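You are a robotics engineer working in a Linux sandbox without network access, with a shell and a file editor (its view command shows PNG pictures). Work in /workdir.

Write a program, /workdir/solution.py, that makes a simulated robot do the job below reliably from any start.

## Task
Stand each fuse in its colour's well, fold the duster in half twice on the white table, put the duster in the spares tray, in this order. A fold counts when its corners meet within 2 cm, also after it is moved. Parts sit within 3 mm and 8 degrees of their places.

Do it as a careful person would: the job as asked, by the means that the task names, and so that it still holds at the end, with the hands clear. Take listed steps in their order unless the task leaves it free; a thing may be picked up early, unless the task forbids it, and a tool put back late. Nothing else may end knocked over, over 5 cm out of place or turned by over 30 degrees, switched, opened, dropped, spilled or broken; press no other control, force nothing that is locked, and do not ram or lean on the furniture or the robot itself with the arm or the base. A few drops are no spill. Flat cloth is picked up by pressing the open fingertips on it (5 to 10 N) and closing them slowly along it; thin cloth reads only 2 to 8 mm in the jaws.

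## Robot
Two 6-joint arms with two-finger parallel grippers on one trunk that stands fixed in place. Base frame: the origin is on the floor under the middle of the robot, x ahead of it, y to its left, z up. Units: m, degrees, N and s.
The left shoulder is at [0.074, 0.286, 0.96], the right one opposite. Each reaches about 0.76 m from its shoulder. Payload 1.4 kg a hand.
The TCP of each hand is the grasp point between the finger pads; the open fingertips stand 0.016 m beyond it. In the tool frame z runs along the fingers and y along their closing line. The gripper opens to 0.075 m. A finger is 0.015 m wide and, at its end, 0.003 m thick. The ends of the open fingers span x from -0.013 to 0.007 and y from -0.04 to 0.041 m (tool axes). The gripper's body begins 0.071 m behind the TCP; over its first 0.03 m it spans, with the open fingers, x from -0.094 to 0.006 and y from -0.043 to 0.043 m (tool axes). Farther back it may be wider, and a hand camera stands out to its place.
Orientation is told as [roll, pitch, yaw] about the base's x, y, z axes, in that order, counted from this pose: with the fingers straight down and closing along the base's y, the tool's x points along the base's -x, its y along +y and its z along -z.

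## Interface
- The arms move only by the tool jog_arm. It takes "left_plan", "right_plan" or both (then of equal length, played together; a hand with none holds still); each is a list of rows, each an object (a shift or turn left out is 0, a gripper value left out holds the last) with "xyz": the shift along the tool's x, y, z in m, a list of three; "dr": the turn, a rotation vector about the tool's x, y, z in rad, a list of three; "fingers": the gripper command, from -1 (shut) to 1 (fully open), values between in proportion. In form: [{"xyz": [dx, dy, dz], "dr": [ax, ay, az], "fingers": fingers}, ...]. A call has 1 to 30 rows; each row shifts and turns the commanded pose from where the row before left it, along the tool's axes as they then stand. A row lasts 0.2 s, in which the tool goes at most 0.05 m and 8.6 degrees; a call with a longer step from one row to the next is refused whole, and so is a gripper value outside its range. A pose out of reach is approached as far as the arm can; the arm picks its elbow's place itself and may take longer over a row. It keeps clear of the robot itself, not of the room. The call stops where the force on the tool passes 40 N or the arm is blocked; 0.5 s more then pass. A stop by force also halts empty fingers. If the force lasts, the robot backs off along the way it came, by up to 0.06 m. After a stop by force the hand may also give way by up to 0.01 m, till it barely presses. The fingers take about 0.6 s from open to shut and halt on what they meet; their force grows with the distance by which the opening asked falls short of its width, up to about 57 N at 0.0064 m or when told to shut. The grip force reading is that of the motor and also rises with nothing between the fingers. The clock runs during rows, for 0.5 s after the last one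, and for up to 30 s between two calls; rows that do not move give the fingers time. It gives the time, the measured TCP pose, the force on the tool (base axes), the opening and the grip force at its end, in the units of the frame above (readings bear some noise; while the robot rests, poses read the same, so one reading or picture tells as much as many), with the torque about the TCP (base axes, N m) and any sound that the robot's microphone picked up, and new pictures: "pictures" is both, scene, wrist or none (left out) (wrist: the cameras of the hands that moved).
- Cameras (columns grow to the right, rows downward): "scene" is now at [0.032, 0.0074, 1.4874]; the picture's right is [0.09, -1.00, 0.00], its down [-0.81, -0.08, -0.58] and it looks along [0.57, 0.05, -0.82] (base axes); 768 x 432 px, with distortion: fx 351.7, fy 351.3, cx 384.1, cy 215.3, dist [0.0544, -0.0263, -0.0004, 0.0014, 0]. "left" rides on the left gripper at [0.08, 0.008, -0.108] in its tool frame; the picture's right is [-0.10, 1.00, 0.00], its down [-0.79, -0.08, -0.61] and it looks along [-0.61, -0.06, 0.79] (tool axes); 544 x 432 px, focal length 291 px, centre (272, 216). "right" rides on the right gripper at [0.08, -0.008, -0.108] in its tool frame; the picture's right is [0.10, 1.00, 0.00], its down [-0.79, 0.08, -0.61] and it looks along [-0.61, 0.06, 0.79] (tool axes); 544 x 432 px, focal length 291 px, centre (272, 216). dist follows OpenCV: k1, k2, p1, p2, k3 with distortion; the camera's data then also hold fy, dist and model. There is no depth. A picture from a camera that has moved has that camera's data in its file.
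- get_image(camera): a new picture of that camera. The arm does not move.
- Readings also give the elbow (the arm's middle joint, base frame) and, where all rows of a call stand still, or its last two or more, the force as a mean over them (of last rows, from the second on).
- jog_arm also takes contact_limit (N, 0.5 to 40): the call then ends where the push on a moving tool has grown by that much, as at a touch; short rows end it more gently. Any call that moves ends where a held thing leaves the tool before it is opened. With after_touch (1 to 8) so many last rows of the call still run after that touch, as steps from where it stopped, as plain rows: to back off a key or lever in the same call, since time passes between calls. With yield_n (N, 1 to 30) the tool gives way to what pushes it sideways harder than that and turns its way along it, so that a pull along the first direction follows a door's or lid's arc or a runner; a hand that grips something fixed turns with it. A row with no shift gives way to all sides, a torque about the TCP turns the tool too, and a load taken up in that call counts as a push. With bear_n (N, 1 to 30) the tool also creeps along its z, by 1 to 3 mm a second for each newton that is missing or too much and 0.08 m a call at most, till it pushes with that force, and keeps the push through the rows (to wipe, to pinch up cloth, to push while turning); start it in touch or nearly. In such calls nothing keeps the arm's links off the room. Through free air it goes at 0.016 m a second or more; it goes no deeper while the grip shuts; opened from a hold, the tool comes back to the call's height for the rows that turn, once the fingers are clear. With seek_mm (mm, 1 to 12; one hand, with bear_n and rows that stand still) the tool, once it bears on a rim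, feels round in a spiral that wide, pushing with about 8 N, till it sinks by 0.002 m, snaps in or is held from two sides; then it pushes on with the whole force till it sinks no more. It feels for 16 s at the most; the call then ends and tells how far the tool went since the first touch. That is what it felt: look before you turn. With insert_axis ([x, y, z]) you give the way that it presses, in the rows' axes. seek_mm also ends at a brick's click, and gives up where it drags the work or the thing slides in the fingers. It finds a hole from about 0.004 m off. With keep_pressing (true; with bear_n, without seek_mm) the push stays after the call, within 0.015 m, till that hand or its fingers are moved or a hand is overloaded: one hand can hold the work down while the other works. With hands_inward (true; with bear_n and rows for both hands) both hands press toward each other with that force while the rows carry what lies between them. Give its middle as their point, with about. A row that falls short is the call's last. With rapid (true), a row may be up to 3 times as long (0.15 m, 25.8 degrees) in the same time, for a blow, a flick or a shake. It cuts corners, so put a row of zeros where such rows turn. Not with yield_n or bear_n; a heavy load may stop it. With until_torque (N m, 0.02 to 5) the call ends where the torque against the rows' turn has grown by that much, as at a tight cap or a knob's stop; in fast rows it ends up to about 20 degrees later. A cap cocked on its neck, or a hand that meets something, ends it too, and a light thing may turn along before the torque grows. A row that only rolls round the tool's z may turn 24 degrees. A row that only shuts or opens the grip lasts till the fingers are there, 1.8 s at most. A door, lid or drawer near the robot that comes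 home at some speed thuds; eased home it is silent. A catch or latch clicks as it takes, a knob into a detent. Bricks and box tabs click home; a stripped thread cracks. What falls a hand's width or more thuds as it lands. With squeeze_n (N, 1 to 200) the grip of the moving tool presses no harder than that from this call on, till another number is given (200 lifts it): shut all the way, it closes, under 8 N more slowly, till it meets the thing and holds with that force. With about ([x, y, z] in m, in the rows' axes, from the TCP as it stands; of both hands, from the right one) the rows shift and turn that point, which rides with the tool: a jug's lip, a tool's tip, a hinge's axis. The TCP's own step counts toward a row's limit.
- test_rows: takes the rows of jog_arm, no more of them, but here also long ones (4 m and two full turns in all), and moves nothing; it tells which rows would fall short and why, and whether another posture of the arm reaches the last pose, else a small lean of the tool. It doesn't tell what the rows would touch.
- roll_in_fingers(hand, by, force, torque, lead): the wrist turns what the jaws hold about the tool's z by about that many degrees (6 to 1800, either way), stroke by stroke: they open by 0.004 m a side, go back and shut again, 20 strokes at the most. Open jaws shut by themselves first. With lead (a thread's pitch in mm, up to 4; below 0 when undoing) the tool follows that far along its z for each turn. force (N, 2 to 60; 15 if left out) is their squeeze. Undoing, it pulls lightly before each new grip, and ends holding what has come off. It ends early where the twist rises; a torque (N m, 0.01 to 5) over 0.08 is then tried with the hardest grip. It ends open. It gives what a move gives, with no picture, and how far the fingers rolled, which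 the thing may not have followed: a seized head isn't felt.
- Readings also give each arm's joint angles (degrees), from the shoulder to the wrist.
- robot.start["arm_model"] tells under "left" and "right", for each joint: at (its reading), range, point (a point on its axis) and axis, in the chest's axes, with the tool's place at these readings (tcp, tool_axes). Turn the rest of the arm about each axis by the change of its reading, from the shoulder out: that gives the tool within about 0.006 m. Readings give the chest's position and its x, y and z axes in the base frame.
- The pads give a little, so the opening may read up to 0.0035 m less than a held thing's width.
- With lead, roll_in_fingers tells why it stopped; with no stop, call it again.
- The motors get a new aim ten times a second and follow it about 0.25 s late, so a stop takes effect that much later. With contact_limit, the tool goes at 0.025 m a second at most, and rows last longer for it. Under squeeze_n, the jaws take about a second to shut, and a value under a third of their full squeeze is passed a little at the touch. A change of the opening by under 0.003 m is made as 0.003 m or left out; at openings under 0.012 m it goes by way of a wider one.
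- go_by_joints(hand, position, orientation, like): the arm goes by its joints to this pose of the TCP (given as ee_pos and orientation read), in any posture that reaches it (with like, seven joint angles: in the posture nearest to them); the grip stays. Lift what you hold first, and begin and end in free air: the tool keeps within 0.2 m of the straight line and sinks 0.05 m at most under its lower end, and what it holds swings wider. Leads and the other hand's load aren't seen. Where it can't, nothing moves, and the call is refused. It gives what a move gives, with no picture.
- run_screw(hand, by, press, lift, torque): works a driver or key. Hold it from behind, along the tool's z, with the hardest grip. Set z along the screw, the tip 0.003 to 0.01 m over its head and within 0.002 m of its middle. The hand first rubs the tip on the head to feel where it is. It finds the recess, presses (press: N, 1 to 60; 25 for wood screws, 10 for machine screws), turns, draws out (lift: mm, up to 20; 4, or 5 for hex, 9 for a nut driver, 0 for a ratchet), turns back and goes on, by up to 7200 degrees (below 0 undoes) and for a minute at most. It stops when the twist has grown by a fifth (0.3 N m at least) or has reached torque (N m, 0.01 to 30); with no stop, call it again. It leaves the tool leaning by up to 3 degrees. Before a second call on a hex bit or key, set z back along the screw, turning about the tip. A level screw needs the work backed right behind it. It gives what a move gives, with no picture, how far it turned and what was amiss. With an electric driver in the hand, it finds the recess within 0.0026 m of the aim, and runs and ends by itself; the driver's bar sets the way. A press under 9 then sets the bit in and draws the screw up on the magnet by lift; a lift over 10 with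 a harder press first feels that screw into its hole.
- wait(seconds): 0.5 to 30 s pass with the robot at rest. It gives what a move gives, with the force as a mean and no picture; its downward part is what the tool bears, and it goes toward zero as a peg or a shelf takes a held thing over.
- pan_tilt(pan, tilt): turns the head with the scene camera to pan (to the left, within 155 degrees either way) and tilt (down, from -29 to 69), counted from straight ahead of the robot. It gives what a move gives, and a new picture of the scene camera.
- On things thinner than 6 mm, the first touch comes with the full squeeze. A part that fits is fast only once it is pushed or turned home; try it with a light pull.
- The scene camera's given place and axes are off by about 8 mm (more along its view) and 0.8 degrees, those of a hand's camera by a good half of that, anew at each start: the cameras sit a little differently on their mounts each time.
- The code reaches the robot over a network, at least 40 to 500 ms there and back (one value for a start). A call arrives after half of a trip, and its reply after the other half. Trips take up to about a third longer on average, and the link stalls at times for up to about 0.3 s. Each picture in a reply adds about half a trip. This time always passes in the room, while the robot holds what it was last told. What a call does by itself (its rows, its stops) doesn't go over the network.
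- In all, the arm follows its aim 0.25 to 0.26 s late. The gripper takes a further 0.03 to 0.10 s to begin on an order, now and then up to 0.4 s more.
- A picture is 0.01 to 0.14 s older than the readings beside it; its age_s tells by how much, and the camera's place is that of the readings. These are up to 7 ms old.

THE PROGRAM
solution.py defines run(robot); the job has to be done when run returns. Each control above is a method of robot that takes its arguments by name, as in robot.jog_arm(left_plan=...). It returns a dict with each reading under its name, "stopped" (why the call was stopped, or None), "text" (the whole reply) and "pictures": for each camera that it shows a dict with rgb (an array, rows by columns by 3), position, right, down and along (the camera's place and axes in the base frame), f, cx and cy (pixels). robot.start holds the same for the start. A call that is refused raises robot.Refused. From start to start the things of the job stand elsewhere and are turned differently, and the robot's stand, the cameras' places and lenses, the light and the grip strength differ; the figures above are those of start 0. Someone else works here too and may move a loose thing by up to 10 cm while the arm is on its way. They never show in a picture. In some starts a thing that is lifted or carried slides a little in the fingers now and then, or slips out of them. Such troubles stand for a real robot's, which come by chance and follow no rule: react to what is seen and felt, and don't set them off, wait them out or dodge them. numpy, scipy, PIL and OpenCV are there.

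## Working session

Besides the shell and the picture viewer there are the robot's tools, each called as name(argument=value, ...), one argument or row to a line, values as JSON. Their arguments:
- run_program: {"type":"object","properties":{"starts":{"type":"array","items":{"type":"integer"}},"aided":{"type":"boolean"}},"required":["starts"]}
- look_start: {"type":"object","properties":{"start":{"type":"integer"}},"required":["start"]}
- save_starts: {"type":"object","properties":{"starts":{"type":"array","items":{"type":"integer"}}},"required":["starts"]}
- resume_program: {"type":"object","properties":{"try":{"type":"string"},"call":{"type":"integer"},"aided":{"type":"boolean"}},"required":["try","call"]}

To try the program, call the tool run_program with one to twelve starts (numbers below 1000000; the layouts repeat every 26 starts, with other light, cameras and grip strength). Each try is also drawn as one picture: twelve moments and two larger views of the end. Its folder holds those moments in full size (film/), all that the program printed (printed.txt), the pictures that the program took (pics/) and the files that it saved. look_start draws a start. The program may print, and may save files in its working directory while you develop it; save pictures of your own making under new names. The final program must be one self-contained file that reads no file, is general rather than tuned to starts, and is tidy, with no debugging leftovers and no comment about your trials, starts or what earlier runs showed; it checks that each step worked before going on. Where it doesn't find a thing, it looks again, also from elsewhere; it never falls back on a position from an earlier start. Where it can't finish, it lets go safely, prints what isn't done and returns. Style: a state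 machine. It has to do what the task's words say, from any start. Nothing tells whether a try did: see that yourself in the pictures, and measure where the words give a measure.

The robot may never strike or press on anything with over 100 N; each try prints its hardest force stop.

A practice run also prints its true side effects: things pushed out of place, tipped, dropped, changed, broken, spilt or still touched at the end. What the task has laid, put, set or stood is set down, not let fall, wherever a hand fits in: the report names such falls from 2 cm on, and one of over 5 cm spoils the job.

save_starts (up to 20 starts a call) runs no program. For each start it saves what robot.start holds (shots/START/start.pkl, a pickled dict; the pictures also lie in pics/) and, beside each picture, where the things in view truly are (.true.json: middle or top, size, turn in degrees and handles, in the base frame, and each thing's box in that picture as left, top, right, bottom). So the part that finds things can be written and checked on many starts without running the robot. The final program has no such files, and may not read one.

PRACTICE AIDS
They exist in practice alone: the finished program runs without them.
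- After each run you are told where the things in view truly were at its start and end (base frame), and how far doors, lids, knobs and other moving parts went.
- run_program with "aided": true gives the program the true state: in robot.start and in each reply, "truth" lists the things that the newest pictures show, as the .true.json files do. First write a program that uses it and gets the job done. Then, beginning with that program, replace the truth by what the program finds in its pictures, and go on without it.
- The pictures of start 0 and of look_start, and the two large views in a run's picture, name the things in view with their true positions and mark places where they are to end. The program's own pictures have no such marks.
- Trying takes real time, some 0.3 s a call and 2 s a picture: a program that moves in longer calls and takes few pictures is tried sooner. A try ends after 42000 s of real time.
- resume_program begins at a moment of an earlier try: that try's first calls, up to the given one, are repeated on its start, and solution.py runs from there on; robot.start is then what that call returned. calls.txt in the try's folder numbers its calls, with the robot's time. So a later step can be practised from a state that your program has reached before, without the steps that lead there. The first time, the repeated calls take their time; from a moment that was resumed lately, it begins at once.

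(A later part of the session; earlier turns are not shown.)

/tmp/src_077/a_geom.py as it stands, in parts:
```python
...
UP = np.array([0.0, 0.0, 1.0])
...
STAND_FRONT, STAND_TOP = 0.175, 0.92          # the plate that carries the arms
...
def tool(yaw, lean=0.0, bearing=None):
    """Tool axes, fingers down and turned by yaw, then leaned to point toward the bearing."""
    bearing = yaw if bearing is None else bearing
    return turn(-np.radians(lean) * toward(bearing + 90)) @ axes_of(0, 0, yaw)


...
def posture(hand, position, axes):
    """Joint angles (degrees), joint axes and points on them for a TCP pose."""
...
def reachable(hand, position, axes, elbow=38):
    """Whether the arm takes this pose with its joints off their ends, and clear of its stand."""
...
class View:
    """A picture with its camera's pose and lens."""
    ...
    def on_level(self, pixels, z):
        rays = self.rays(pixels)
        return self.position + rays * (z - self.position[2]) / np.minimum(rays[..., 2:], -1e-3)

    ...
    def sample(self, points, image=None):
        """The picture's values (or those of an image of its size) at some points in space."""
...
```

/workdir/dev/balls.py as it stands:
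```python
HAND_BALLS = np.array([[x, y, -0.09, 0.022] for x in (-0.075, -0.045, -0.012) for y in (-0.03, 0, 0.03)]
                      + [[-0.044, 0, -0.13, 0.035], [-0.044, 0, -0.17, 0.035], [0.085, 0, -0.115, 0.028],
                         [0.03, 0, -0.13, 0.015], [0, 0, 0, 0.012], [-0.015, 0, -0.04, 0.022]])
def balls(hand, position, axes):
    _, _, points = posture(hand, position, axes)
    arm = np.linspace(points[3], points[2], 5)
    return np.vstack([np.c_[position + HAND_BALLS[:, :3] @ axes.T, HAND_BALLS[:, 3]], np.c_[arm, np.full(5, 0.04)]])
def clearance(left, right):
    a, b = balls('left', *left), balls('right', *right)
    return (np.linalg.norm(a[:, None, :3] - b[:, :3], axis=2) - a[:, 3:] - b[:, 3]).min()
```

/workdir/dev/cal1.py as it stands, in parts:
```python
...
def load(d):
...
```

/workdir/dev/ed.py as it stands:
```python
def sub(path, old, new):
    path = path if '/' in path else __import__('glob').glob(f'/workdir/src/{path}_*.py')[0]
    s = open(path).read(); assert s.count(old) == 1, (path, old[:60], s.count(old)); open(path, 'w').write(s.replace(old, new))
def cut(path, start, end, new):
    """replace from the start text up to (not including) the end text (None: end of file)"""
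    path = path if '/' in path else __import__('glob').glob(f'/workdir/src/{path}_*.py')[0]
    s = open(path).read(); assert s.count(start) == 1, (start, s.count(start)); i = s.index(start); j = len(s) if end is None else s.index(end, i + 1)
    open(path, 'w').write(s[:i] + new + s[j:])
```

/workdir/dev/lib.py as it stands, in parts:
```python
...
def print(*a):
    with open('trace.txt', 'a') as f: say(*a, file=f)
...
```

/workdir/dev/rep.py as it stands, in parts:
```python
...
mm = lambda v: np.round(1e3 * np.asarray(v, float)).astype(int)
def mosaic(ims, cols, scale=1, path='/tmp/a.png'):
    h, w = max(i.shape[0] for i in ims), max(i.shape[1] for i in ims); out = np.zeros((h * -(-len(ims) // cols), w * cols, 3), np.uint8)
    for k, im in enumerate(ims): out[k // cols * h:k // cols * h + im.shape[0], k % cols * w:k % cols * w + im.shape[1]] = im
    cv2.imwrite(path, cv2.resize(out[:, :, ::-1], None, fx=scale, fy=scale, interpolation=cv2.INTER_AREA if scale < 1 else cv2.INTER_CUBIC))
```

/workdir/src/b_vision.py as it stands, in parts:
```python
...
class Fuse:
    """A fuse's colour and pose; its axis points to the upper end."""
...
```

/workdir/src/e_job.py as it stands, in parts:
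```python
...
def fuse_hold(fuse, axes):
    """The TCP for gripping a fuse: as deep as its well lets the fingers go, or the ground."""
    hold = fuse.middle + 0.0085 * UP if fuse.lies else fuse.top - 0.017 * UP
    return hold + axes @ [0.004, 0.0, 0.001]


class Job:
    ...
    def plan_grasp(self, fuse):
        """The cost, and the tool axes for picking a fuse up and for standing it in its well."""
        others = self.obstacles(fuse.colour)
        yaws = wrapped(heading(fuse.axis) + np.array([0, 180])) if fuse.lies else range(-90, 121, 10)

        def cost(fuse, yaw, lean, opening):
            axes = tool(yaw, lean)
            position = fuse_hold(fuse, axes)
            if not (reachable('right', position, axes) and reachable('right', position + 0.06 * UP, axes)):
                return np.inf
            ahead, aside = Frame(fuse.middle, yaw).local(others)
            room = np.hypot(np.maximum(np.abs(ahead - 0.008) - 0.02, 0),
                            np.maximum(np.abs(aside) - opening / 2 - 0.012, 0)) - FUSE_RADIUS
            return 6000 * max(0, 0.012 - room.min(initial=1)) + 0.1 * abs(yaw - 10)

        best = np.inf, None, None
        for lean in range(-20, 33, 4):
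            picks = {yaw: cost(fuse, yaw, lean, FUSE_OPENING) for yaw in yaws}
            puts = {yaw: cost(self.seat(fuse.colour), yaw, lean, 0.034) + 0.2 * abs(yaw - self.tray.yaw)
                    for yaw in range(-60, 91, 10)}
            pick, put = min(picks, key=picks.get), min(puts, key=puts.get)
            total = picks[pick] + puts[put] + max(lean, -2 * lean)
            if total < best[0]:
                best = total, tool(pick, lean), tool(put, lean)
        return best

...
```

```bash
cd /workdir; cat src/c_rig.py; ls runs/078 | head -20; ls runs/078/*1061* ; cat runs/078/*1061*/printed.txt
```

```text
# ------------------------------------------------------------------------------------ the robot

class ArmModel:
    """Where a hand and its camera truly are, given what the motors read.

    The errors are the six joints' offsets, and the camera's shift and turn on its mount."""
    SPREAD = np.array([0.012] * 3 + [0.03, 0.03, 0.035] + [0.004] * 3 + [0.006] * 3)
    SAG = np.array([0, 0.018, 0.022, 0.03, 0, 0])     # rad per kg m of load on a joint

    def __init__(self, hand, errors=np.zeros(12)):
        self.hand, self.errors = hand, errors

    def levers(self, position, axes):
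        """What each joint's turn does to the tool, and how far each joint sags."""
        _, joints, points = posture(self.hand, position, axes)
        masses = ((0.9, points[2], 2), (0.7, points[3], 3), (0.9, points[4] + 0.06 * axes[:, 2], 6))
        load = sum(mass * (np.cross(place - points, -UP) * joints).sum(1) * (np.arange(6) < after)
                   for mass, place, after in masses)
        return np.cross(joints, position - points), joints, self.SAG * load

    def correction(self, levers):
        shifts, turns, sag = levers
        return (self.errors[:6] + sag) @ shifts, (self.errors[:6] + sag) @ turns

    def true_pose(self, position, axes):
        shift, rotation = self.correction(self.levers(position, axes))
        return position + shift, turn(rotation) @ axes

    def reading_for(self, position, axes):
        reading = position, axes
        for _ in range(2):
            shift, rotation = self.correction(self.levers(*reading))
            reading = position - shift, turn(-rotation) @ axes
        return reading

    def mounted(self, view, axes):
        return view.moved(axes @ self.errors[6:9], axes @ self.errors[9:])

    def true_view(self, view, position, axes, levers=None):
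        levers = self.levers(position, axes) if levers is None else levers
        return self.mounted(view, axes).moved(*self.correction(levers), position)


def calibrate(shots, tips, scene, tray):
    """Fit both arms' errors, the scene camera's and the tray's place to views of the rings.

    shots: (hand, view, TCP as read, axes as read, rings); tips: for each hand, one of its shots
    with the pixels of its open fingertips; scene: (view, rings). Gives the arms' models, the
    scene camera's errors, the tray, and the misfit that is left in the worst view, in pixels."""
    spread = np.concatenate([ArmModel.SPREAD, ArmModel.SPREAD, [0.008] * 3, [0.012] * 3,
                             [0.1, 0.1, 0.1, 10]])
    levers = [ArmModel(hand).levers(position, axes) for hand, _, position, axes, _ in shots]

    def unpack(x):
        return ({'left': ArmModel('left', x[:12]), 'right': ArmModel('right', x[12:24])}, x[24:30],
                Tray(tray.origin + x[30:33], tray.yaw + x[33], tray.order))

    def misfits(x):
        models, head, placed = unpack(x)
        parts = [ring_misfit(models[hand].true_view(view, position, axes, lever), rings, placed)
                 for (hand, view, position, axes, rings), lever in zip(shots, levers)]
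        parts.append(ring_misfit(scene[0].moved(head[:3], head[3:]), scene[1], placed))
        for hand, (view, position, axes, pixels) in tips.items():
            seen = models[hand].mounted(view, axes).project(position + OPEN_APEXES @ axes.T)
            parts.append(3 * (seen - pixels).ravel())
        return parts

    x = np.zeros(len(spread))
    for scale, rounds in ((100, 3), (8, 2), (1.5, 4)):
        x = robust_fit(lambda x: np.concatenate([*misfits(x), x / spread]), x, spread, scale, rounds)
    return *unpack(x), max(np.abs(part).mean() for part in misfits(x)[:len(shots)])


class Rig:
    """The robot, moved and read in the calibrated frame.

    Friction holds each joint back from its command by up to its play. The rig keeps count of this
    slack and takes it up wherever a joint has to turn round."""
    PLAY = np.radians([0.2, 0.75, 0.58, 0.6, 0.35, 0.35])

    def __init__(self, robot):
        self.robot, self.reply = robot, robot.start
        self.models = {hand: ArmModel(hand) for hand in HANDS}
        self.head_errors = np.zeros(6)
        self.aim = {hand: (self.reading(hand), np.zeros(6)) for hand in HANDS}

    def reading(self, hand):
        return np.array(self.reply[hand + '_ee_pos']), axes_of(*self.reply[hand + '_orientation'])

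    def pose(self, hand):
        return self.models[hand].true_pose(*self.reading(hand))

    def fingertips(self, hand):
        position, axes = self.pose(hand)
        return position + axes @ FINGERTIPS

    def opening(self, hand):
        return self.reply[hand + '_grip_width']

    def picture(self, camera):
        """A new picture, with the camera's place as the robot tells it."""
        reply = self.robot.get_image(camera=camera)
        self.reply = {**self.reply, **reply}
        return View(reply['pictures'][camera])

    def look(self, camera):
        view = self.picture(camera)
        if camera == 'scene':
            return view.moved(self.head_errors[:3], self.head_errors[3:])
        return self.models[camera].true_view(view, *self.reading(camera))

    def jog(self, plans, **options):
        """Play rows; tells whether all of them ran."""
        for first in range(0, len(next(iter(plans.values()))), 30):
            rows = {hand + '_plan': plan[first:first + 30] for hand, plan in plans.items()}
            self.reply = self.robot.jog_arm(**rows, **options)
            cut = bool(self.reply['stopped']) or 'out of reach' in self.reply['text']
            if cut or 'bear_n' in options:
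                self.aim.update({hand: (self.reading(hand), np.zeros(6)) for hand in plans})
            if cut:
                return False
        return True

    def rows(self, hand, poses):
        """The rows that lead a hand through poses (as read), from the first of them on."""
        angles = np.radians([posture(hand, *pose)[0] for pose in poses])
        aim, slack = self.aim[hand]
        slack = np.clip(slack + np.radians(posture(hand, *aim)[0]) - angles[0], -self.PLAY, self.PLAY)
        rows, sent = [], None
        for pose, change in zip(poses, np.diff(angles, axis=0, prepend=angles[:1])):
            slack = np.clip(slack + np.clip(8 * change, -self.PLAY, self.PLAY), -self.PLAY, self.PLAY)
            command = jointed(hand, *pose, slack)
            if sent:
                rows.append({'xyz': ((command[0] - sent[0]) @ sent[1]).tolist(),
                             'dr': (turn_between(sent[1], command[1]) @ sent[1]).tolist()})
            sent = command
        self.aim[hand] = poses[-1], slack
        return rows

    def move(self, routes, step=0.034, opening=None, onward=False, **options):
        """Lead hands through poses, leg by leg together; tells whether they got through.

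        A move starts from where a hand is, which takes out what it missed by; or, onward, from
        where it was last sent, which keeps the pull or push that it has. The jaws take on an
        opening at the start, or one for each leg."""
        paths = {hand: [self.aim[hand][0] if onward else self.reading(hand)] for hand in routes}
        first_rows = [0]
        for leg in zip(*routes.values()):
            ways = {}
            for hand, pose in zip(routes, leg):
                start, goal = paths[hand][-1], self.models[hand].reading_for(*pose)
                ways[hand] = start, goal[0] - start[0], turn_between(start[1], goal[1])
            count = 1 + int(max(max(np.linalg.norm(shift) / step, np.linalg.norm(rotation) / 0.11)
                                for _, shift, rotation in ways.values()))
            first_rows.append(first_rows[-1] + count)
            for hand, (start, shift, rotation) in ways.items():
                paths[hand] += [(start[0] + share * shift, turn(share * rotation) @ start[1])
                                for share in np.arange(1, count + 1) / count]
        plans = {hand: self.rows(hand, path) for hand, path in paths.items()}
        if opening is not None:
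            for plan in plans.values():
                for row, width in zip(first_rows, np.atleast_1d(opening)):
                    plan[row]['fingers'] = fingers(width)
        return self.jog(plans, **options)

    def shift(self, hand, by, **options):
        position, axes = self.pose(hand)
        return self.move({hand: [(position + by, axes)]}, **options)

    def arrive(self, goals, within=0.002, passes=3):
        """Lower hands onto poses; tells whether they are now that near.

        Every joint comes from the side that it would go on from, so that a hand stays true
        further down. A hand that misses comes again, with the miss taken off."""
        for again in range(passes):
            routes = {}
            for hand, goal in goals.items():
                if again:
                    self.aim[hand] = self.reading(hand), self.aim[hand][1]
                shifts, turns, _ = self.models[hand].levers(*goal)
                rates = np.linalg.solve(np.hstack([shifts, turns]).T, [*-UP, 0, 0, 0])
                routes[hand] = [jointed(hand, *goal, np.where(rates < -0.1, 2, -2) * self.PLAY), goal]
            if not self.move(routes, step=0.006):
                return False
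            misses = {hand: self.pose(hand)[0] - goal[0] for hand, goal in goals.items()}
            note('   arrive', {hand: 1e3 * miss for hand, miss in misses.items()},
                 [np.degrees(turn_between(self.pose(h)[1], goals[h][1])).round(1) for h in goals])
            goals = {hand: goal for hand, goal in goals.items()
                     if np.linalg.norm(misses[hand] * [1, 1, 0.4]) > within
                     or np.linalg.norm(turn_between(self.pose(hand)[1], goal[1])) > 0.02}
            if not goals:
                return True
        return False

    def route(self, hand, position, axes, level):
        """Poses that lead up to a level, across, and down to a pose, all within reach."""
        start, first = self.pose(hand)
        rotation = turn_between(first, axes)
        count = 1 + int(max(gap(start, position) / 0.06, np.linalg.norm(rotation) / 0.3))
        way = []
        for share in np.linspace(0, 1, count + 1):
            point = start + share * (position - start)
            way.append(within_reach(hand, at_level(point, max(point[2], level)),
                                    turn(share * rotation) @ first))
        if start[2] > level - 0.01:
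            way.pop(0)
        if position[2] >= level:
            way.pop()
        return way + [(position, axes)]

    def travel(self, goals, level, **options):
        """Take hands to poses through free air, no lower on the way than a level."""
        routes = {hand: self.route(hand, *goal, level) for hand, goal in goals.items()}
        legs = max(len(route) for route in routes.values())
        return self.move({hand: route + route[-1:] * (legs - len(route))
                          for hand, route in routes.items()}, **options)

    def press(self, spots, force):
        """Press fingertips on spots (point, axes); gives how much higher they rest, or None."""
        above = {hand: tips_at(point + 0.016 * UP, axes) for hand, (point, axes) in spots.items()}
        self.move({hand: [pose] for hand, pose in above.items()}, step=0.02)
        self.arrive(above, passes=2)
        if any(np.linalg.norm((self.pose(hand)[0] - above[hand][0]) * [1, 1, 0.5]) > 0.01
               for hand in spots):
            return None
        rises = dict.fromkeys(spots, 0.0)
        for _ in range(3):
            self.move({hand: [pressing(hand, point + rises[hand] * UP, axes, force)]
                       for hand, (point, axes) in spots.items()}, step=0.006, onward=True)
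            before, rises = rises, {hand: self.fingertips(hand)[2] - spots[hand][0][2] for hand in spots}
            note('   pressed', {h: (np.round(1e3 * (self.fingertips(h) - spots[h][0]), 1),
                                    self.reply[h + '_wrist_force'][2]) for h in spots})
            if all(abs(rises[hand] - before[hand]) < 0.003 for hand in spots):
                break
        return rises

    def grip(self, hands, opening, **options):
        self.jog({hand: [{'fingers': fingers(opening)}] for hand in hands}, **options)


def jointed(hand, position, axes, changes):
    """A pose after small changes (rad) of the joints."""
    _, joints, points = posture(hand, position, axes)
    return position + changes @ np.cross(joints, position - points), turn(changes @ joints) @ axes


def pressing(hand, point, axes, force):
    """The pose to ask for, so that the soft joints press the fingertips straight down on a point."""
    position, _ = tips_at(point, axes)
    _, joints, points = posture(hand, position, axes)
    torques = np.cross(joints, point - points) @ (-force * UP)
    return jointed(hand, position, axes, torques / JOINT_STIFFNESS)


def fingers(opening):
    return float(np.clip(2 * opening / FULL_OPENING - 1, -1, 1))


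def within_reach(hand, position, axes):
    """This pose, or else the nearest one within reach that is leaned outward or lies higher."""
    side = np.cross(unit(flat(position - ARM_BASE[hand])), UP)
    options = sorted(itertools.product(range(0, 61, 4), (0, 0.02, 0.04, 0.06, 0.08)),
                     key=lambda option: option[0] + 300 * option[1])
    for lean, rise in options:
        pose = position + rise * UP, turn(np.radians(lean) * side) @ axes
        if reachable(hand, *pose, elbow=30):
            return pose
    return position, axes


def viewpoint(hand, target, axes, distance, lowest, slant=17):
    """A pose, near these axes, whose camera sees a target at a slant (degrees) to the fingers."""
    sight = CAMERA_IN_TOOL + distance * toward(90 + slant)[[0, 2, 1]]
    side = np.cross(unit(flat(target - ARM_BASE[hand])), UP)
    for lean in sorted(range(-12, 70, 3), key=abs):
        leaned = turn(np.radians(lean) * side) @ axes
        position = target - leaned @ sight
        position[2] = max(position[2], lowest)
        if reachable(hand, position, leaned):
            return position, leaned
    return None

ls: cannot access 'runs/078': No such file or directory
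ls: cannot access 'runs/078/*1061*': No such file or directory
cat: 'runs/078/*1061*/printed.txt': No such file or directory
```

```bash
cd /workdir; ls runs | tail -14; cat dev/rep.py | head -80
```

```text
077_start976
077_start981
078_start1040
078_start1042
078_start1047
078_start1050
078_start1053
078_start1055
078_start1056
078_start1057
078_start1060
078_start1061
078_start1063
078_start1065
"""Offline access to a try: T = Try(run, start); T.view(n), T.corners(n), T.tips(hand, n), T.job(state)"""
import glob, re, pickle, sys, os
src = ''.join(open(f).read() for f in sorted(glob.glob('/workdir/src/[a-y]_*.py'))) + open('/workdir/dev/wrap.py').read()
exec(src, globals())
def note(*a): pass
class Try:
    def __init__(s, run, start):
        s.d = f'/workdir/runs/{int(run):03d}_start{start}'; s.start = start; s.run = run
        s.log = pickle.load(open(s.d + '/log.pkl', 'rb')); s.trace = open(s.d + '/trace.txt').read(); s.lines = s.trace.split('\n')
        s.states = [l.split() for l in open(s.d + '/states.txt')]
        s.rig = Rig.__new__(Rig); s.rig.__dict__.update(_load(s.states[-1][2])[2])
    def job(s, name, k=0):
        j = Job.__new__(Job); j.__dict__.update(_load([r for r in s.states if r[1] == name][k][2])[1]); j.rig = s.rig; return j
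    def at(s, n):
        r = {}
        for k in range(max(1, n - 6), n + 1): r.update(s.log.get(k, (0, 0, {}))[2])
        s.rig.reply = r; return s.rig
    def view(s, n):
        (c, p), = s.log[n][2]['pictures'].items()
        v = View({**p, 'rgb': cv2.imread(f'{s.d}/p{n:03d}{c[0]}.png')[:, :, ::-1].copy()}); rig = s.at(n)
        return v.moved(rig.head_errors[:3], rig.head_errors[3:]) if c == 'scene' else rig.models[c].true_view(v, *rig.reading(c))
    def corners(s, n):
        for k in range(n, 0, -1):
            for t in s.log.get(k, (0, 0, {}))[2].get('truth') or []:
                if t['name'] == 'duster': return np.array(t['own_corners'])
    def pics(s, pattern, cam='', nth=0):
        """Pictures before and after the line."""
        i = [i for i, l in enumerate(s.lines) if re.search(pattern, l)][nth]
        P = [(j, int(m[1])) for j, l in enumerate(s.lines) for m in [re.match(r'\s*#(\d+) pic ' + cam, l)] if m]
        return [n for j, n in P if j < i], [n for j, n in P if j > i]
def tries(*runs):
    for run in runs:
        for d in sorted(glob.glob(f'/workdir/runs/{int(run):03d}_start*'), key=lambda d: int(d.split('start')[-1])):
            if os.path.exists(d + '/log.pkl'): yield Try(run, int(d.split('start')[-1]))
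mm = lambda v: np.round(1e3 * np.asarray(v, float)).astype(int)
def mosaic(ims, cols, scale=1, path='/tmp/a.png'):
    h, w = max(i.shape[0] for i in ims), max(i.shape[1] for i in ims); out = np.zeros((h * -(-len(ims) // cols), w * cols, 3), np.uint8)
    for k, im in enumerate(ims): out[k // cols * h:k // cols * h + im.shape[0], k % cols * w:k % cols * w + im.shape[1]] = im
    cv2.imwrite(path, cv2.resize(out[:, :, ::-1], None, fx=scale, fy=scale, interpolation=cv2.INTER_AREA if scale < 1 else cv2.INTER_CUBIC))
```

```bash
cd /workdir; cat runs/078_start1061/printed.txt; ls runs/078_start1061 runs/078_start1061/pics | head -60; tail -8 runs/078_start1061/calls.txt | cut -c1-220; ls shots | head -50; python - <<'E'
import json,glob
for s in range(26):
    f=glob.glob(f'/workdir/shots/{s}/pics/*scene*.true.json')
    t=json.load(open(f[0]))
    t=t if isinstance(t,list) else t.get('things',t)
    out=[]
    for e in t:
        if 'fuse' in e['name'] or 'tray' in e['name']:
            p=e.get('middle') or e.get('top')
            out.append((e['name'][:3],round(p[0],3),round(p[1],3)))
    print(s,out)
E
```

```text
Stopped: the yellow fuse is out of reach
Not done: stand the fuses in their wells; fold the duster twice; put the duster in the tray
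runs/078_start1061:
calls.txt
film
film.png
pics
printed.txt
solution.py

runs/078_start1061/pics:
000_left.json
000_left.png
000_right.json
000_right.png
000_scene.json
000_scene.png
003_scene.json
003_scene.png
004_scene.json
004_scene.png
006_right.json
006_right.png
009_right.json
009_right.png
011_right.json
011_right.png
014_right.json
014_right.png
016_right.json
016_right.png
019_right.json
019_right.png
021_right.json
021_right.png
026_left.json
026_left.png
028_left.json
028_left.png
031_left.json
031_left.png
033_left.json
033_left.png
036_left.json
036_left.png
038_scene.json
038_scene.png
040_right.json
040_right.png
047_right.json
047_right.png
058_scene.json
058_scene.png
060_right.json
060_right.png
068_right.json
068_right.png
082_scene.json
082_scene.png
084_right.json
084_right.png
091_right.json
120 228.0 s jog_arm
121 228.9 s jog_arm
122 230.1 s jog_arm
123 231.7 s jog_arm
124 233.9 s jog_arm
125 234.2 s get_image
126 236.2 s jog_arm
127 237.3 s jog_arm
0
1
10
11
12
13
14
15
16
17
18
19
2
20
21
22
23
24
25
3
4
5
6
7
8
9Traceback (most recent call last):
  File "<stdin>", line 10, in <module>
TypeError: 'NoneType' object is not subscriptable
```

```bash
cd /workdir; f=$(ls shots/21/pics/*scene*.true.json); python - "$f" <<'E'
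import json,sys,glob
t=json.load(open(sys.argv[1]))
print(str(t)[:900])
E
ls runs/078_start1061/pics | tail -12
```

```text
{'time_s': 0.0, 'things': [{'name': 'green spare fuse', 'centre': [0.276, -0.317, 0.769], 'size': [0.022, 0.022, 0.058], 'yaw': -78.0, 'tilt': 0, 'foot_top_z': [0.74, 0.798], 'box': [495, 224, 513, 242]}, {'name': 'red spare fuse', 'centre': [0.29, -0.129, 0.769], 'size': [0.022, 0.022, 0.058], 'yaw': -100.0, 'tilt': 0, 'foot_top_z': [0.74, 0.798], 'box': [417, 227, 430, 244]}, {'name': 'blue spare fuse', 'centre': [0.366, -0.521, 0.769], 'size': [0.022, 0.022, 0.058], 'yaw': -104.0, 'tilt': 0, 'foot_top_z': [0.74, 0.798]}, {'name': 'yellow spare fuse', 'centre': [0.236, -0.159, 0.769], 'size': [0.022, 0.022, 0.058], 'yaw': -85.0, 'tilt': 0, 'foot_top_z': [0.74, 0.798], 'box': [433, 247, 447, 264]}, {'name': 'white spare fuse', 'centre': [0.257, -0.412, 0.769], 'size': [0.022, 0.022, 0.058], 'yaw': -71.0, 'tilt': 0, 'foot_top_z': [0.74, 0.798], 'box': [537, 228, 557, 245]}, {'name': 'dus
124_right.json
124_right.png
127_right.json
127_right.png
129_right.json
129_right.png
131_right.json
131_right.png
138_right.json
138_right.png
152_scene.json
152_scene.png
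```

View /workdir/runs/078_start1061/pics/125_scene.png

```text
The path /workdir/runs/078_start1061/pics/125_scene.png does not exist. Please provide a valid path.
```

View /workdir/runs/078_start1061/pics/152_scene.png

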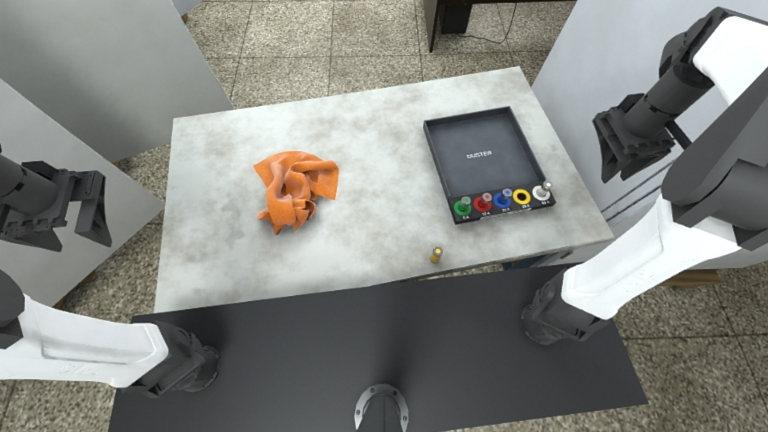

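```bash
cd /workdir; cat > /tmp/r.py <<'E'
exec(open('/workdir/dev/rep.py').read())
import json
for s in range(26):
    t=json.load(open(glob.glob(f'/workdir/shots/{s}/pics/*scene*.true.json')[0]))['things']
    print(s, [(e['name'][:1],*e['centre'][:2]) for e in t if 'spare fuse' in e['name']])
f=Fuse('yellow',np.array([0.236,-0.159,0.769]),UP)
for lean in range(-40,33,4):
    ok=[]
    for yaw in range(-180,181,10):
        ax=tool(yaw,lean); p=fuse_hold(f,ax)
        if reachable('right',p,ax): ok.append((yaw,int(reachable('right',p+0.06*UP,ax))))
    print(lean,ok)
for yaw in range(-90,121,30):
    ax=tool(yaw,0); p=fuse_hold(f,ax); print(yaw, posture('right',p,ax)[0].round())
E
python /tmp/r.py
```

```text
0 [('g', 0.397, -0.263), ('r', 0.496, -0.064), ('b', 0.402, -0.377), ('y', 0.382, -0.162), ('w', 0.405, -0.336)]
1 [('g', 0.306, -0.33), ('r', 0.301, -0.127), ('b', 0.342, -0.467), ('y', 0.304, -0.233), ('w', 0.323, -0.42)]
2 [('g', 0.388, -0.235), ('r', 0.471, -0.045), ('b', 0.535, -0.426), ('y', 0.379, -0.176), ('w', 0.423, -0.347)]
3 [('g', 0.298, -0.284), ('r', 0.269, -0.168), ('b', 0.311, -0.423), ('y', 0.285, -0.218), ('w', 0.3, -0.333)]
4 [('g', 0.323, -0.283), ('r', 0.284, -0.19), ('b', 0.373, -0.461), ('y', 0.292, -0.111), ('w', 0.33, -0.337)]
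5 [('g', 0.278, -0.343), ('r', 0.401, -0.155), ('b', 0.302, -0.462), ('y', 0.286, -0.249), ('w', 0.277, -0.414)]
6 [('g', 0.244, -0.33), ('r', 0.279, -0.18), ('b', 0.249, -0.452), ('y', 0.251, -0.22), ('w', 0.25, -0.405)]
7 [('g', 0.346, -0.268), ('r', 0.345, -0.072), ('b', 0.474, -0.442), ('y', 0.299, -0.18), ('w', 0.337, -0.315)]
8 [('g', 0.317, -0.218), ('r', 0.285, -0.092), ('b', 0.364, -0.336), ('y', 0.292, -0.139), ('w', 0.337, -0.283)]
9 [('g', 0.271, -0.331), ('r', 0.283, -0.128), ('b', 0.303, -0.453), ('y', 0.26, -0.198), ('w', 0.3, -0.408)]
10 [('g', 0.333, -0.297), ('r', 0.296, -0.118), ('b', 0.362, -0.415), ('y', 0.31, -0.249), ('w', 0.34, -0.364)]
11 [('g', 0.34, -0.308), ('r', 0.375, -0.114), ('b', 0.396, -0.472), ('y', 0.33, -0.229), ('w', 0.348, -0.383)]
12 [('g', 0.278, -0.248), ('r', 0.289, -0.133), ('b', 0.327, -0.425), ('y', 0.294, -0.201), ('w', 0.289, -0.311)]
13 [('g', 0.347, -0.313), ('r', 0.381, -0.116), ('b', 0.384, -0.422), ('y', 0.3, -0.123), ('w', 0.33, -0.269)]
14 [('g', 0.334, -0.312), ('r', 0.346, -0.11), ('b', 0.347, -0.473), ('y', 0.302, -0.183), ('w', 0.328, -0.248)]
15 [('g', 0.32, -0.288), ('r', 0.3, -0.082), ('b', 0.361, -0.422), ('y', 0.318, -0.231), ('w', 0.347, -0.366)]
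16 [('g', 0.306, -0.284), ('r', 0.279, -0.124), ('b', 0.5, -0.452), ('y', 0.332, -0.216), ('w', 0.342, -0.345)]
17 [('g', 0.344, -0.306), ('r', 0.368, -0.11), ('b', 0.382, -0.433), ('y', 0.324, -0.259), ('w', 0.365, -0.375)]
18 [('g', 0.299, -0.283), ('r', 0.252, -0.119), ('b', 0.326, -0.393), ('y', 0.278, -0.201), ('w', 0.311, -0.342)]
19 [('g', 0.291, -0.306), ('r', 0.353, -0.138), ('b', 0.422, -0.507), ('y', 0.283, -0.181), ('w', 0.318, -0.396)]
20 [('g', 0.308, -0.295), ('r', 0.418, -0.094), ('b', 0.345, -0.399), ('y', 0.317, -0.187), ('w', 0.325, -0.34)]
21 [('g', 0.276, -0.317), ('r', 0.29, -0.129), ('b', 0.366, -0.521), ('y', 0.236, -0.159), ('w', 0.257, -0.412)]
22 [('g', 0.356, -0.258), ('r', 0.36, -0.096), ('b', 0.412, -0.395), ('y', 0.344, -0.151), ('w', 0.382, -0.335)]
23 [('g', 0.413, -0.256), ('r', 0.463, -0.034), ('b', 0.441, -0.379), ('y', 0.423, -0.125), ('w', 0.44, -0.297)]
24 [('g', 0.336, -0.287), ('r', 0.423, -0.072), ('b', 0.425, -0.457), ('y', 0.32, -0.238), ('w', 0.369, -0.385)]
25 [('g', 0.304, -0.293), ('r', 0.294, -0.14), ('b', 0.301, -0.429), ('y', 0.299, -0.229), ('w', 0.286, -0.374)]
-40 [(-80, 1), (-70, 1), (-60, 1), (-50, 1), (-40, 1), (-30, 1), (-20, 1), (-10, 1), (0, 1), (10, 1), (20, 1), (30, 1), (40, 1), (50, 1), (60, 1), (70, 1), (80, 1)]
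-36 [(-80, 1), (-70, 1), (-60, 1), (-50, 1), (-40, 1), (-30, 1), (-20, 1), (-10, 1), (0, 1), (10, 1), (20, 1), (30, 1), (40, 1), (50, 1), (60, 1), (70, 1), (80, 1)]
-32 [(-80, 1), (-70, 1), (-60, 1), (-50, 1), (-40, 1), (-30, 1), (-20, 1), (-10, 1), (0, 1), (10, 1), (20, 1), (30, 1), (40, 1), (50, 1), (60, 1), (70, 1), (80, 1)]
-28 [(-70, 1), (-60, 1), (-50, 1), (-40, 1), (-30, 1), (-20, 1), (-10, 1), (0, 1), (10, 1), (20, 1), (30, 1), (40, 1), (50, 1), (60, 1), (70, 1)]
-24 [(-70, 1), (-60, 1), (-50, 1), (-40, 1), (-30, 1), (30, 1), (40, 1), (50, 1), (60, 1), (70, 1)]
-20 [(-70, 1), (-60, 1), (-50, 1), (50, 1), (60, 1), (70, 1)]
-16 [(-70, 1), (-60, 1), (60, 1), (70, 1)]
-12 [(-70, 1), (-60, 1), (60, 1), (70, 1)]
-8 []
-4 []
0 []
4 []
8 []
12 []
16 []
20 []
24 []
28 []
32 []
-90 [ 30.   7. 150.  23.   0. 120.]
-60 [ 28.  10. 145.  24.   0.  88.]
-30 [ 30.  14. 141.  25.   0.  60.]
0 [ 33.  17. 137.  26.   0.  33.]
30 [ 37.  18. 135.  27.   0.   7.]
60 [ 42.  17. 136.  27.   0. -18.]
90 [ 46.  16. 138.  26.   0. -44.]
120 [ 48.  13. 143.  25.   0. -72.]
```

```bash
cd /workdir; cat > /tmp/r.py <<'E'
exec(open('/workdir/dev/rep.py').read())
for y in (-0.16,-0.3,-0.42):
  print('y',y)
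  for lean in range(-40,1,4):
    row=[]
    for yaw in range(-80,81,20):
        best=None
        for x in np.arange(0.3,0.15,-0.004):
            f=Fuse('yellow',np.array([x,y,0.769]),UP)
            ax=tool(yaw,lean); p=fuse_hold(f,ax)
            if reachable('right',p,ax) and reachable('right',p+0.06*UP,ax): best=x
            else: break
        row.append(int(1e3*best) if best else 0)
    print(lean,row)
# the plate from the scene picture
import json
j=json.load(open('/workdir/runs/078_start1061/pics/152_scene.json'))
v=View({**j,'rgb':cv2.imread('/workdir/runs/078_start1061/pics/152_scene.png')})
for z in (0.86,0.88,0.9,0.92): print(z, v.on_level([[135,315],[300,295],[560,264]],z).round(3).tolist())
E
python /tmp/r.py; grep -n "held_fuse" -A45 src/b_vision.py | head -80
```

```text
y -0.16
-40 [235, 211, 203, 203, 0, 0, 0, 0, 235]
-36 [235, 215, 211, 211, 211, 0, 0, 215, 235]
-32 [235, 215, 219, 219, 219, 219, 219, 215, 235]
-28 [239, 219, 223, 227, 231, 227, 223, 219, 239]
-24 [239, 223, 231, 239, 239, 239, 231, 223, 239]
-20 [239, 227, 239, 247, 247, 247, 239, 227, 239]
-16 [239, 231, 247, 255, 259, 255, 247, 231, 239]
-12 [243, 235, 251, 263, 267, 263, 251, 235, 243]
-8 [243, 239, 259, 271, 275, 271, 259, 239, 243]
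-4 [243, 243, 263, 279, 284, 279, 263, 243, 243]
0 [243, 247, 271, 284, 292, 284, 271, 247, 243]
y -0.3
-40 [235, 211, 203, 203, 203, 203, 203, 211, 235]
-36 [235, 215, 211, 211, 211, 211, 211, 215, 235]
-32 [235, 215, 219, 219, 219, 219, 219, 215, 235]
-28 [239, 219, 223, 227, 231, 227, 223, 219, 239]
-24 [239, 223, 231, 239, 239, 239, 231, 223, 239]
-20 [239, 227, 239, 247, 247, 247, 239, 227, 239]
-16 [239, 231, 247, 255, 259, 255, 247, 231, 239]
-12 [243, 235, 251, 263, 267, 263, 251, 235, 243]
-8 [243, 239, 259, 271, 275, 271, 259, 239, 243]
-4 [243, 243, 263, 279, 284, 279, 263, 243, 243]
0 [243, 247, 271, 284, 292, 284, 271, 247, 243]
y -0.42
-40 [235, 211, 0, 0, 0, 203, 203, 211, 235]
-36 [235, 215, 211, 0, 211, 211, 211, 215, 235]
-32 [235, 215, 219, 219, 219, 219, 219, 215, 235]
-28 [239, 219, 223, 227, 231, 227, 223, 219, 239]
-24 [239, 223, 231, 239, 239, 239, 231, 223, 239]
-20 [239, 227, 239, 247, 247, 247, 239, 227, 239]
-16 [239, 231, 247, 255, 259, 255, 247, 231, 239]
-12 [243, 235, 251, 263, 267, 263, 251, 235, 243]
-8 [243, 239, 259, 271, 275, 271, 259, 239, 243]
-4 [243, 243, 263, 279, 284, 279, 263, 243, 243]
0 [243, 247, 271, 284, 292, 284, 271, 247, 243]
0.86 [[0.154, 0.436, 0.86], [0.152, 0.137, 0.86], [0.151, -0.375, 0.86]]
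0.88 [[0.15, 0.421, 0.88], [0.147, 0.132, 0.88], [0.147, -0.363, 0.88]]
0.9 [[0.145, 0.407, 0.9], [0.143, 0.127, 0.9], [0.142, -0.351, 0.9]]
0.92 [[0.141, 0.392, 0.92], [0.139, 0.123, 0.92], [0.138, -0.339, 0.92]]
323:def held_fuse(view, expected, axes):
324-    """The fuse in the fingers of a tool with these axes; it may have slid or swung in them."""
325-    def guesses(slides, swings):
326-        return sorted((Fuse(expected.colour, expected.middle + slide * expected.axis + aside * axes[:, 0],
327-                            turn(swing * axes[:, 1]) @ expected.axis)
328-                       for slide in slides for swing in swings for aside in np.arange(-8, 9) * 0.001),
329-                      key=lambda fuse: -fuse.edge_fit(view))
330-
331-    def fitted(fuse, slide, swing):
332-        return fuse.fitted(view, (axes * [0.002, 0.001, slide]).T, (axes * [0.005, swing, 0]).T[:2], (3, 2))
333-
334-    firm = fitted(guesses([0], [0])[0], 0.0003, 0.006)
335-    if firm.edge_fit(view) > 0.6:
336-        return firm
337-    slid = [fitted(fuse, 0.001, 0.02)
338-            for fuse in guesses(np.arange(-0.027, 0.007, 0.003), np.arange(-0.24, 0.25, 0.08))[:4]]
339-    return max([firm] + slid, key=lambda fuse: fuse.edge_fit(view) + 0.1 * (fuse is firm))
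```

```bash
cd /workdir; cat > /tmp/r.py <<'E'
exec(open('/workdir/dev/rep.py').read())
xs=[]
for s in range(26):
    st=pickle.load(open(f'/workdir/shots/{s}/start.pkl','rb')); v=View(st['pictures']['scene'])
    r=[]
    for y in (-0.15,-0.1,-0.05,0,0.05,0.1):
        X=np.arange(0.09,0.22,0.0005); P=np.stack([X,0*X+y,0*X+0.893],-1)
        g=v.sample(P).astype(float).mean(1); r.append(X[np.argmax(np.gradient(ndimage.gaussian_filter1d(g,2)))])
    xs.append(np.median(r))
print(mm(xs), np.median(xs))
E
python /tmp/r.py; grep -n "STAND" src/*.py dev/wrap.py dev/mock.py
```

```text
[175 142 165 196 161 160 164 149 153 154 167 170 167 158 161 159 164 163 162 169 164 152 172 152 167 170] 0.16337500000000005
src/a_geom.py:31:STAND_FRONT, STAND_TOP = 0.175, 0.92          # the plate that carries the arms
src/a_geom.py:147:    return bool(np.all((points[:, 0] > STAND_FRONT + 0.03) | (points[:, 2] > STAND_TOP + 0.03)))
```

```bash
cd /workdir; PYTHONPATH=dev python - <<'E'
from ed import *
sub('a', "STAND_FRONT, STAND_TOP = 0.175, 0.92 ", "STAND_FRONT, STAND_TOP = 0.165, 0.92 ")
sub('a', """    return bool(np.all((points[:, 0] > STAND_FRONT + 0.03) | (points[:, 2] > STAND_TOP + 0.03)))""",
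"""    margins = np.array([0.04] + [0.027] * 4)
    return bool(np.all((points[:, 0] > STAND_FRONT + margins) | (points[:, 2] > STAND_TOP + 0.03)))""")
sub('e', "for lean in range(-20, 33, 4):", "for lean in range(-36, 45, 4):")
sub('e', "total = picks[pick] + puts[put] + max(lean, -2 * lean)", "total = picks[pick] + puts[put] + max(lean, -2 * lean) + 10 * max(0, lean - 32, -20 - lean)")
E
ls runs/078_start1063/pics/*scene.png | tr '\n' ' ' | sed 's#runs/078_start1063/pics/##g'; echo; ls runs/078_start1055/pics/*.png | tail -32| tr '\n' ' ' | sed 's#runs/078_start1055/pics/##g'
cat > /tmp/r.py <<'E'
exec(open('/workdir/dev/rep.py').read())
fs=sorted(glob.glob('/workdir/runs/078_start1063/pics/*scene.png'))[-16:]
ims=[]
for f in fs:
    im=cv2.imread(f)[20:300,130:530,::-1].copy(); cv2.putText(im,f.split('/')[-1][:3],(3,18),0,0.6,(255,0,0),2); ims.append(im)
mosaic(ims,4,1)
E
python /tmp/r.py
```

```text
000_scene.png 003_scene.png 004_scene.png 041_scene.png 042_scene.png 043_scene.png 080_scene.png 081_scene.png 082_scene.png 116_scene.png 152_scene.png 174_scene.png 192_scene.png 212_scene.png 234_scene.png 235_scene.png 255_scene.png 272_scene.png 280_scene.png 285_scene.png 326_scene.png 364_scene.png 377_scene.png 402_scene.png 408_scene.png 
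101_right.png 108_right.png 118_scene.png 120_right.png 127_right.png 141_scene.png 143_right.png 149_right.png 157_scene.png 158_scene.png 160_left.png 161_right.png 179_scene.png 181_left.png 182_right.png 196_scene.png 199_left.png 200_right.png 203_left.png 204_scene.png 209_scene.png 211_left.png 212_right.png 224_left.png 225_right.png 235_right.png 247_scene.png 249_right.png 261_scene.png 269_right.png 286_scene.png 293_scene.png 
```

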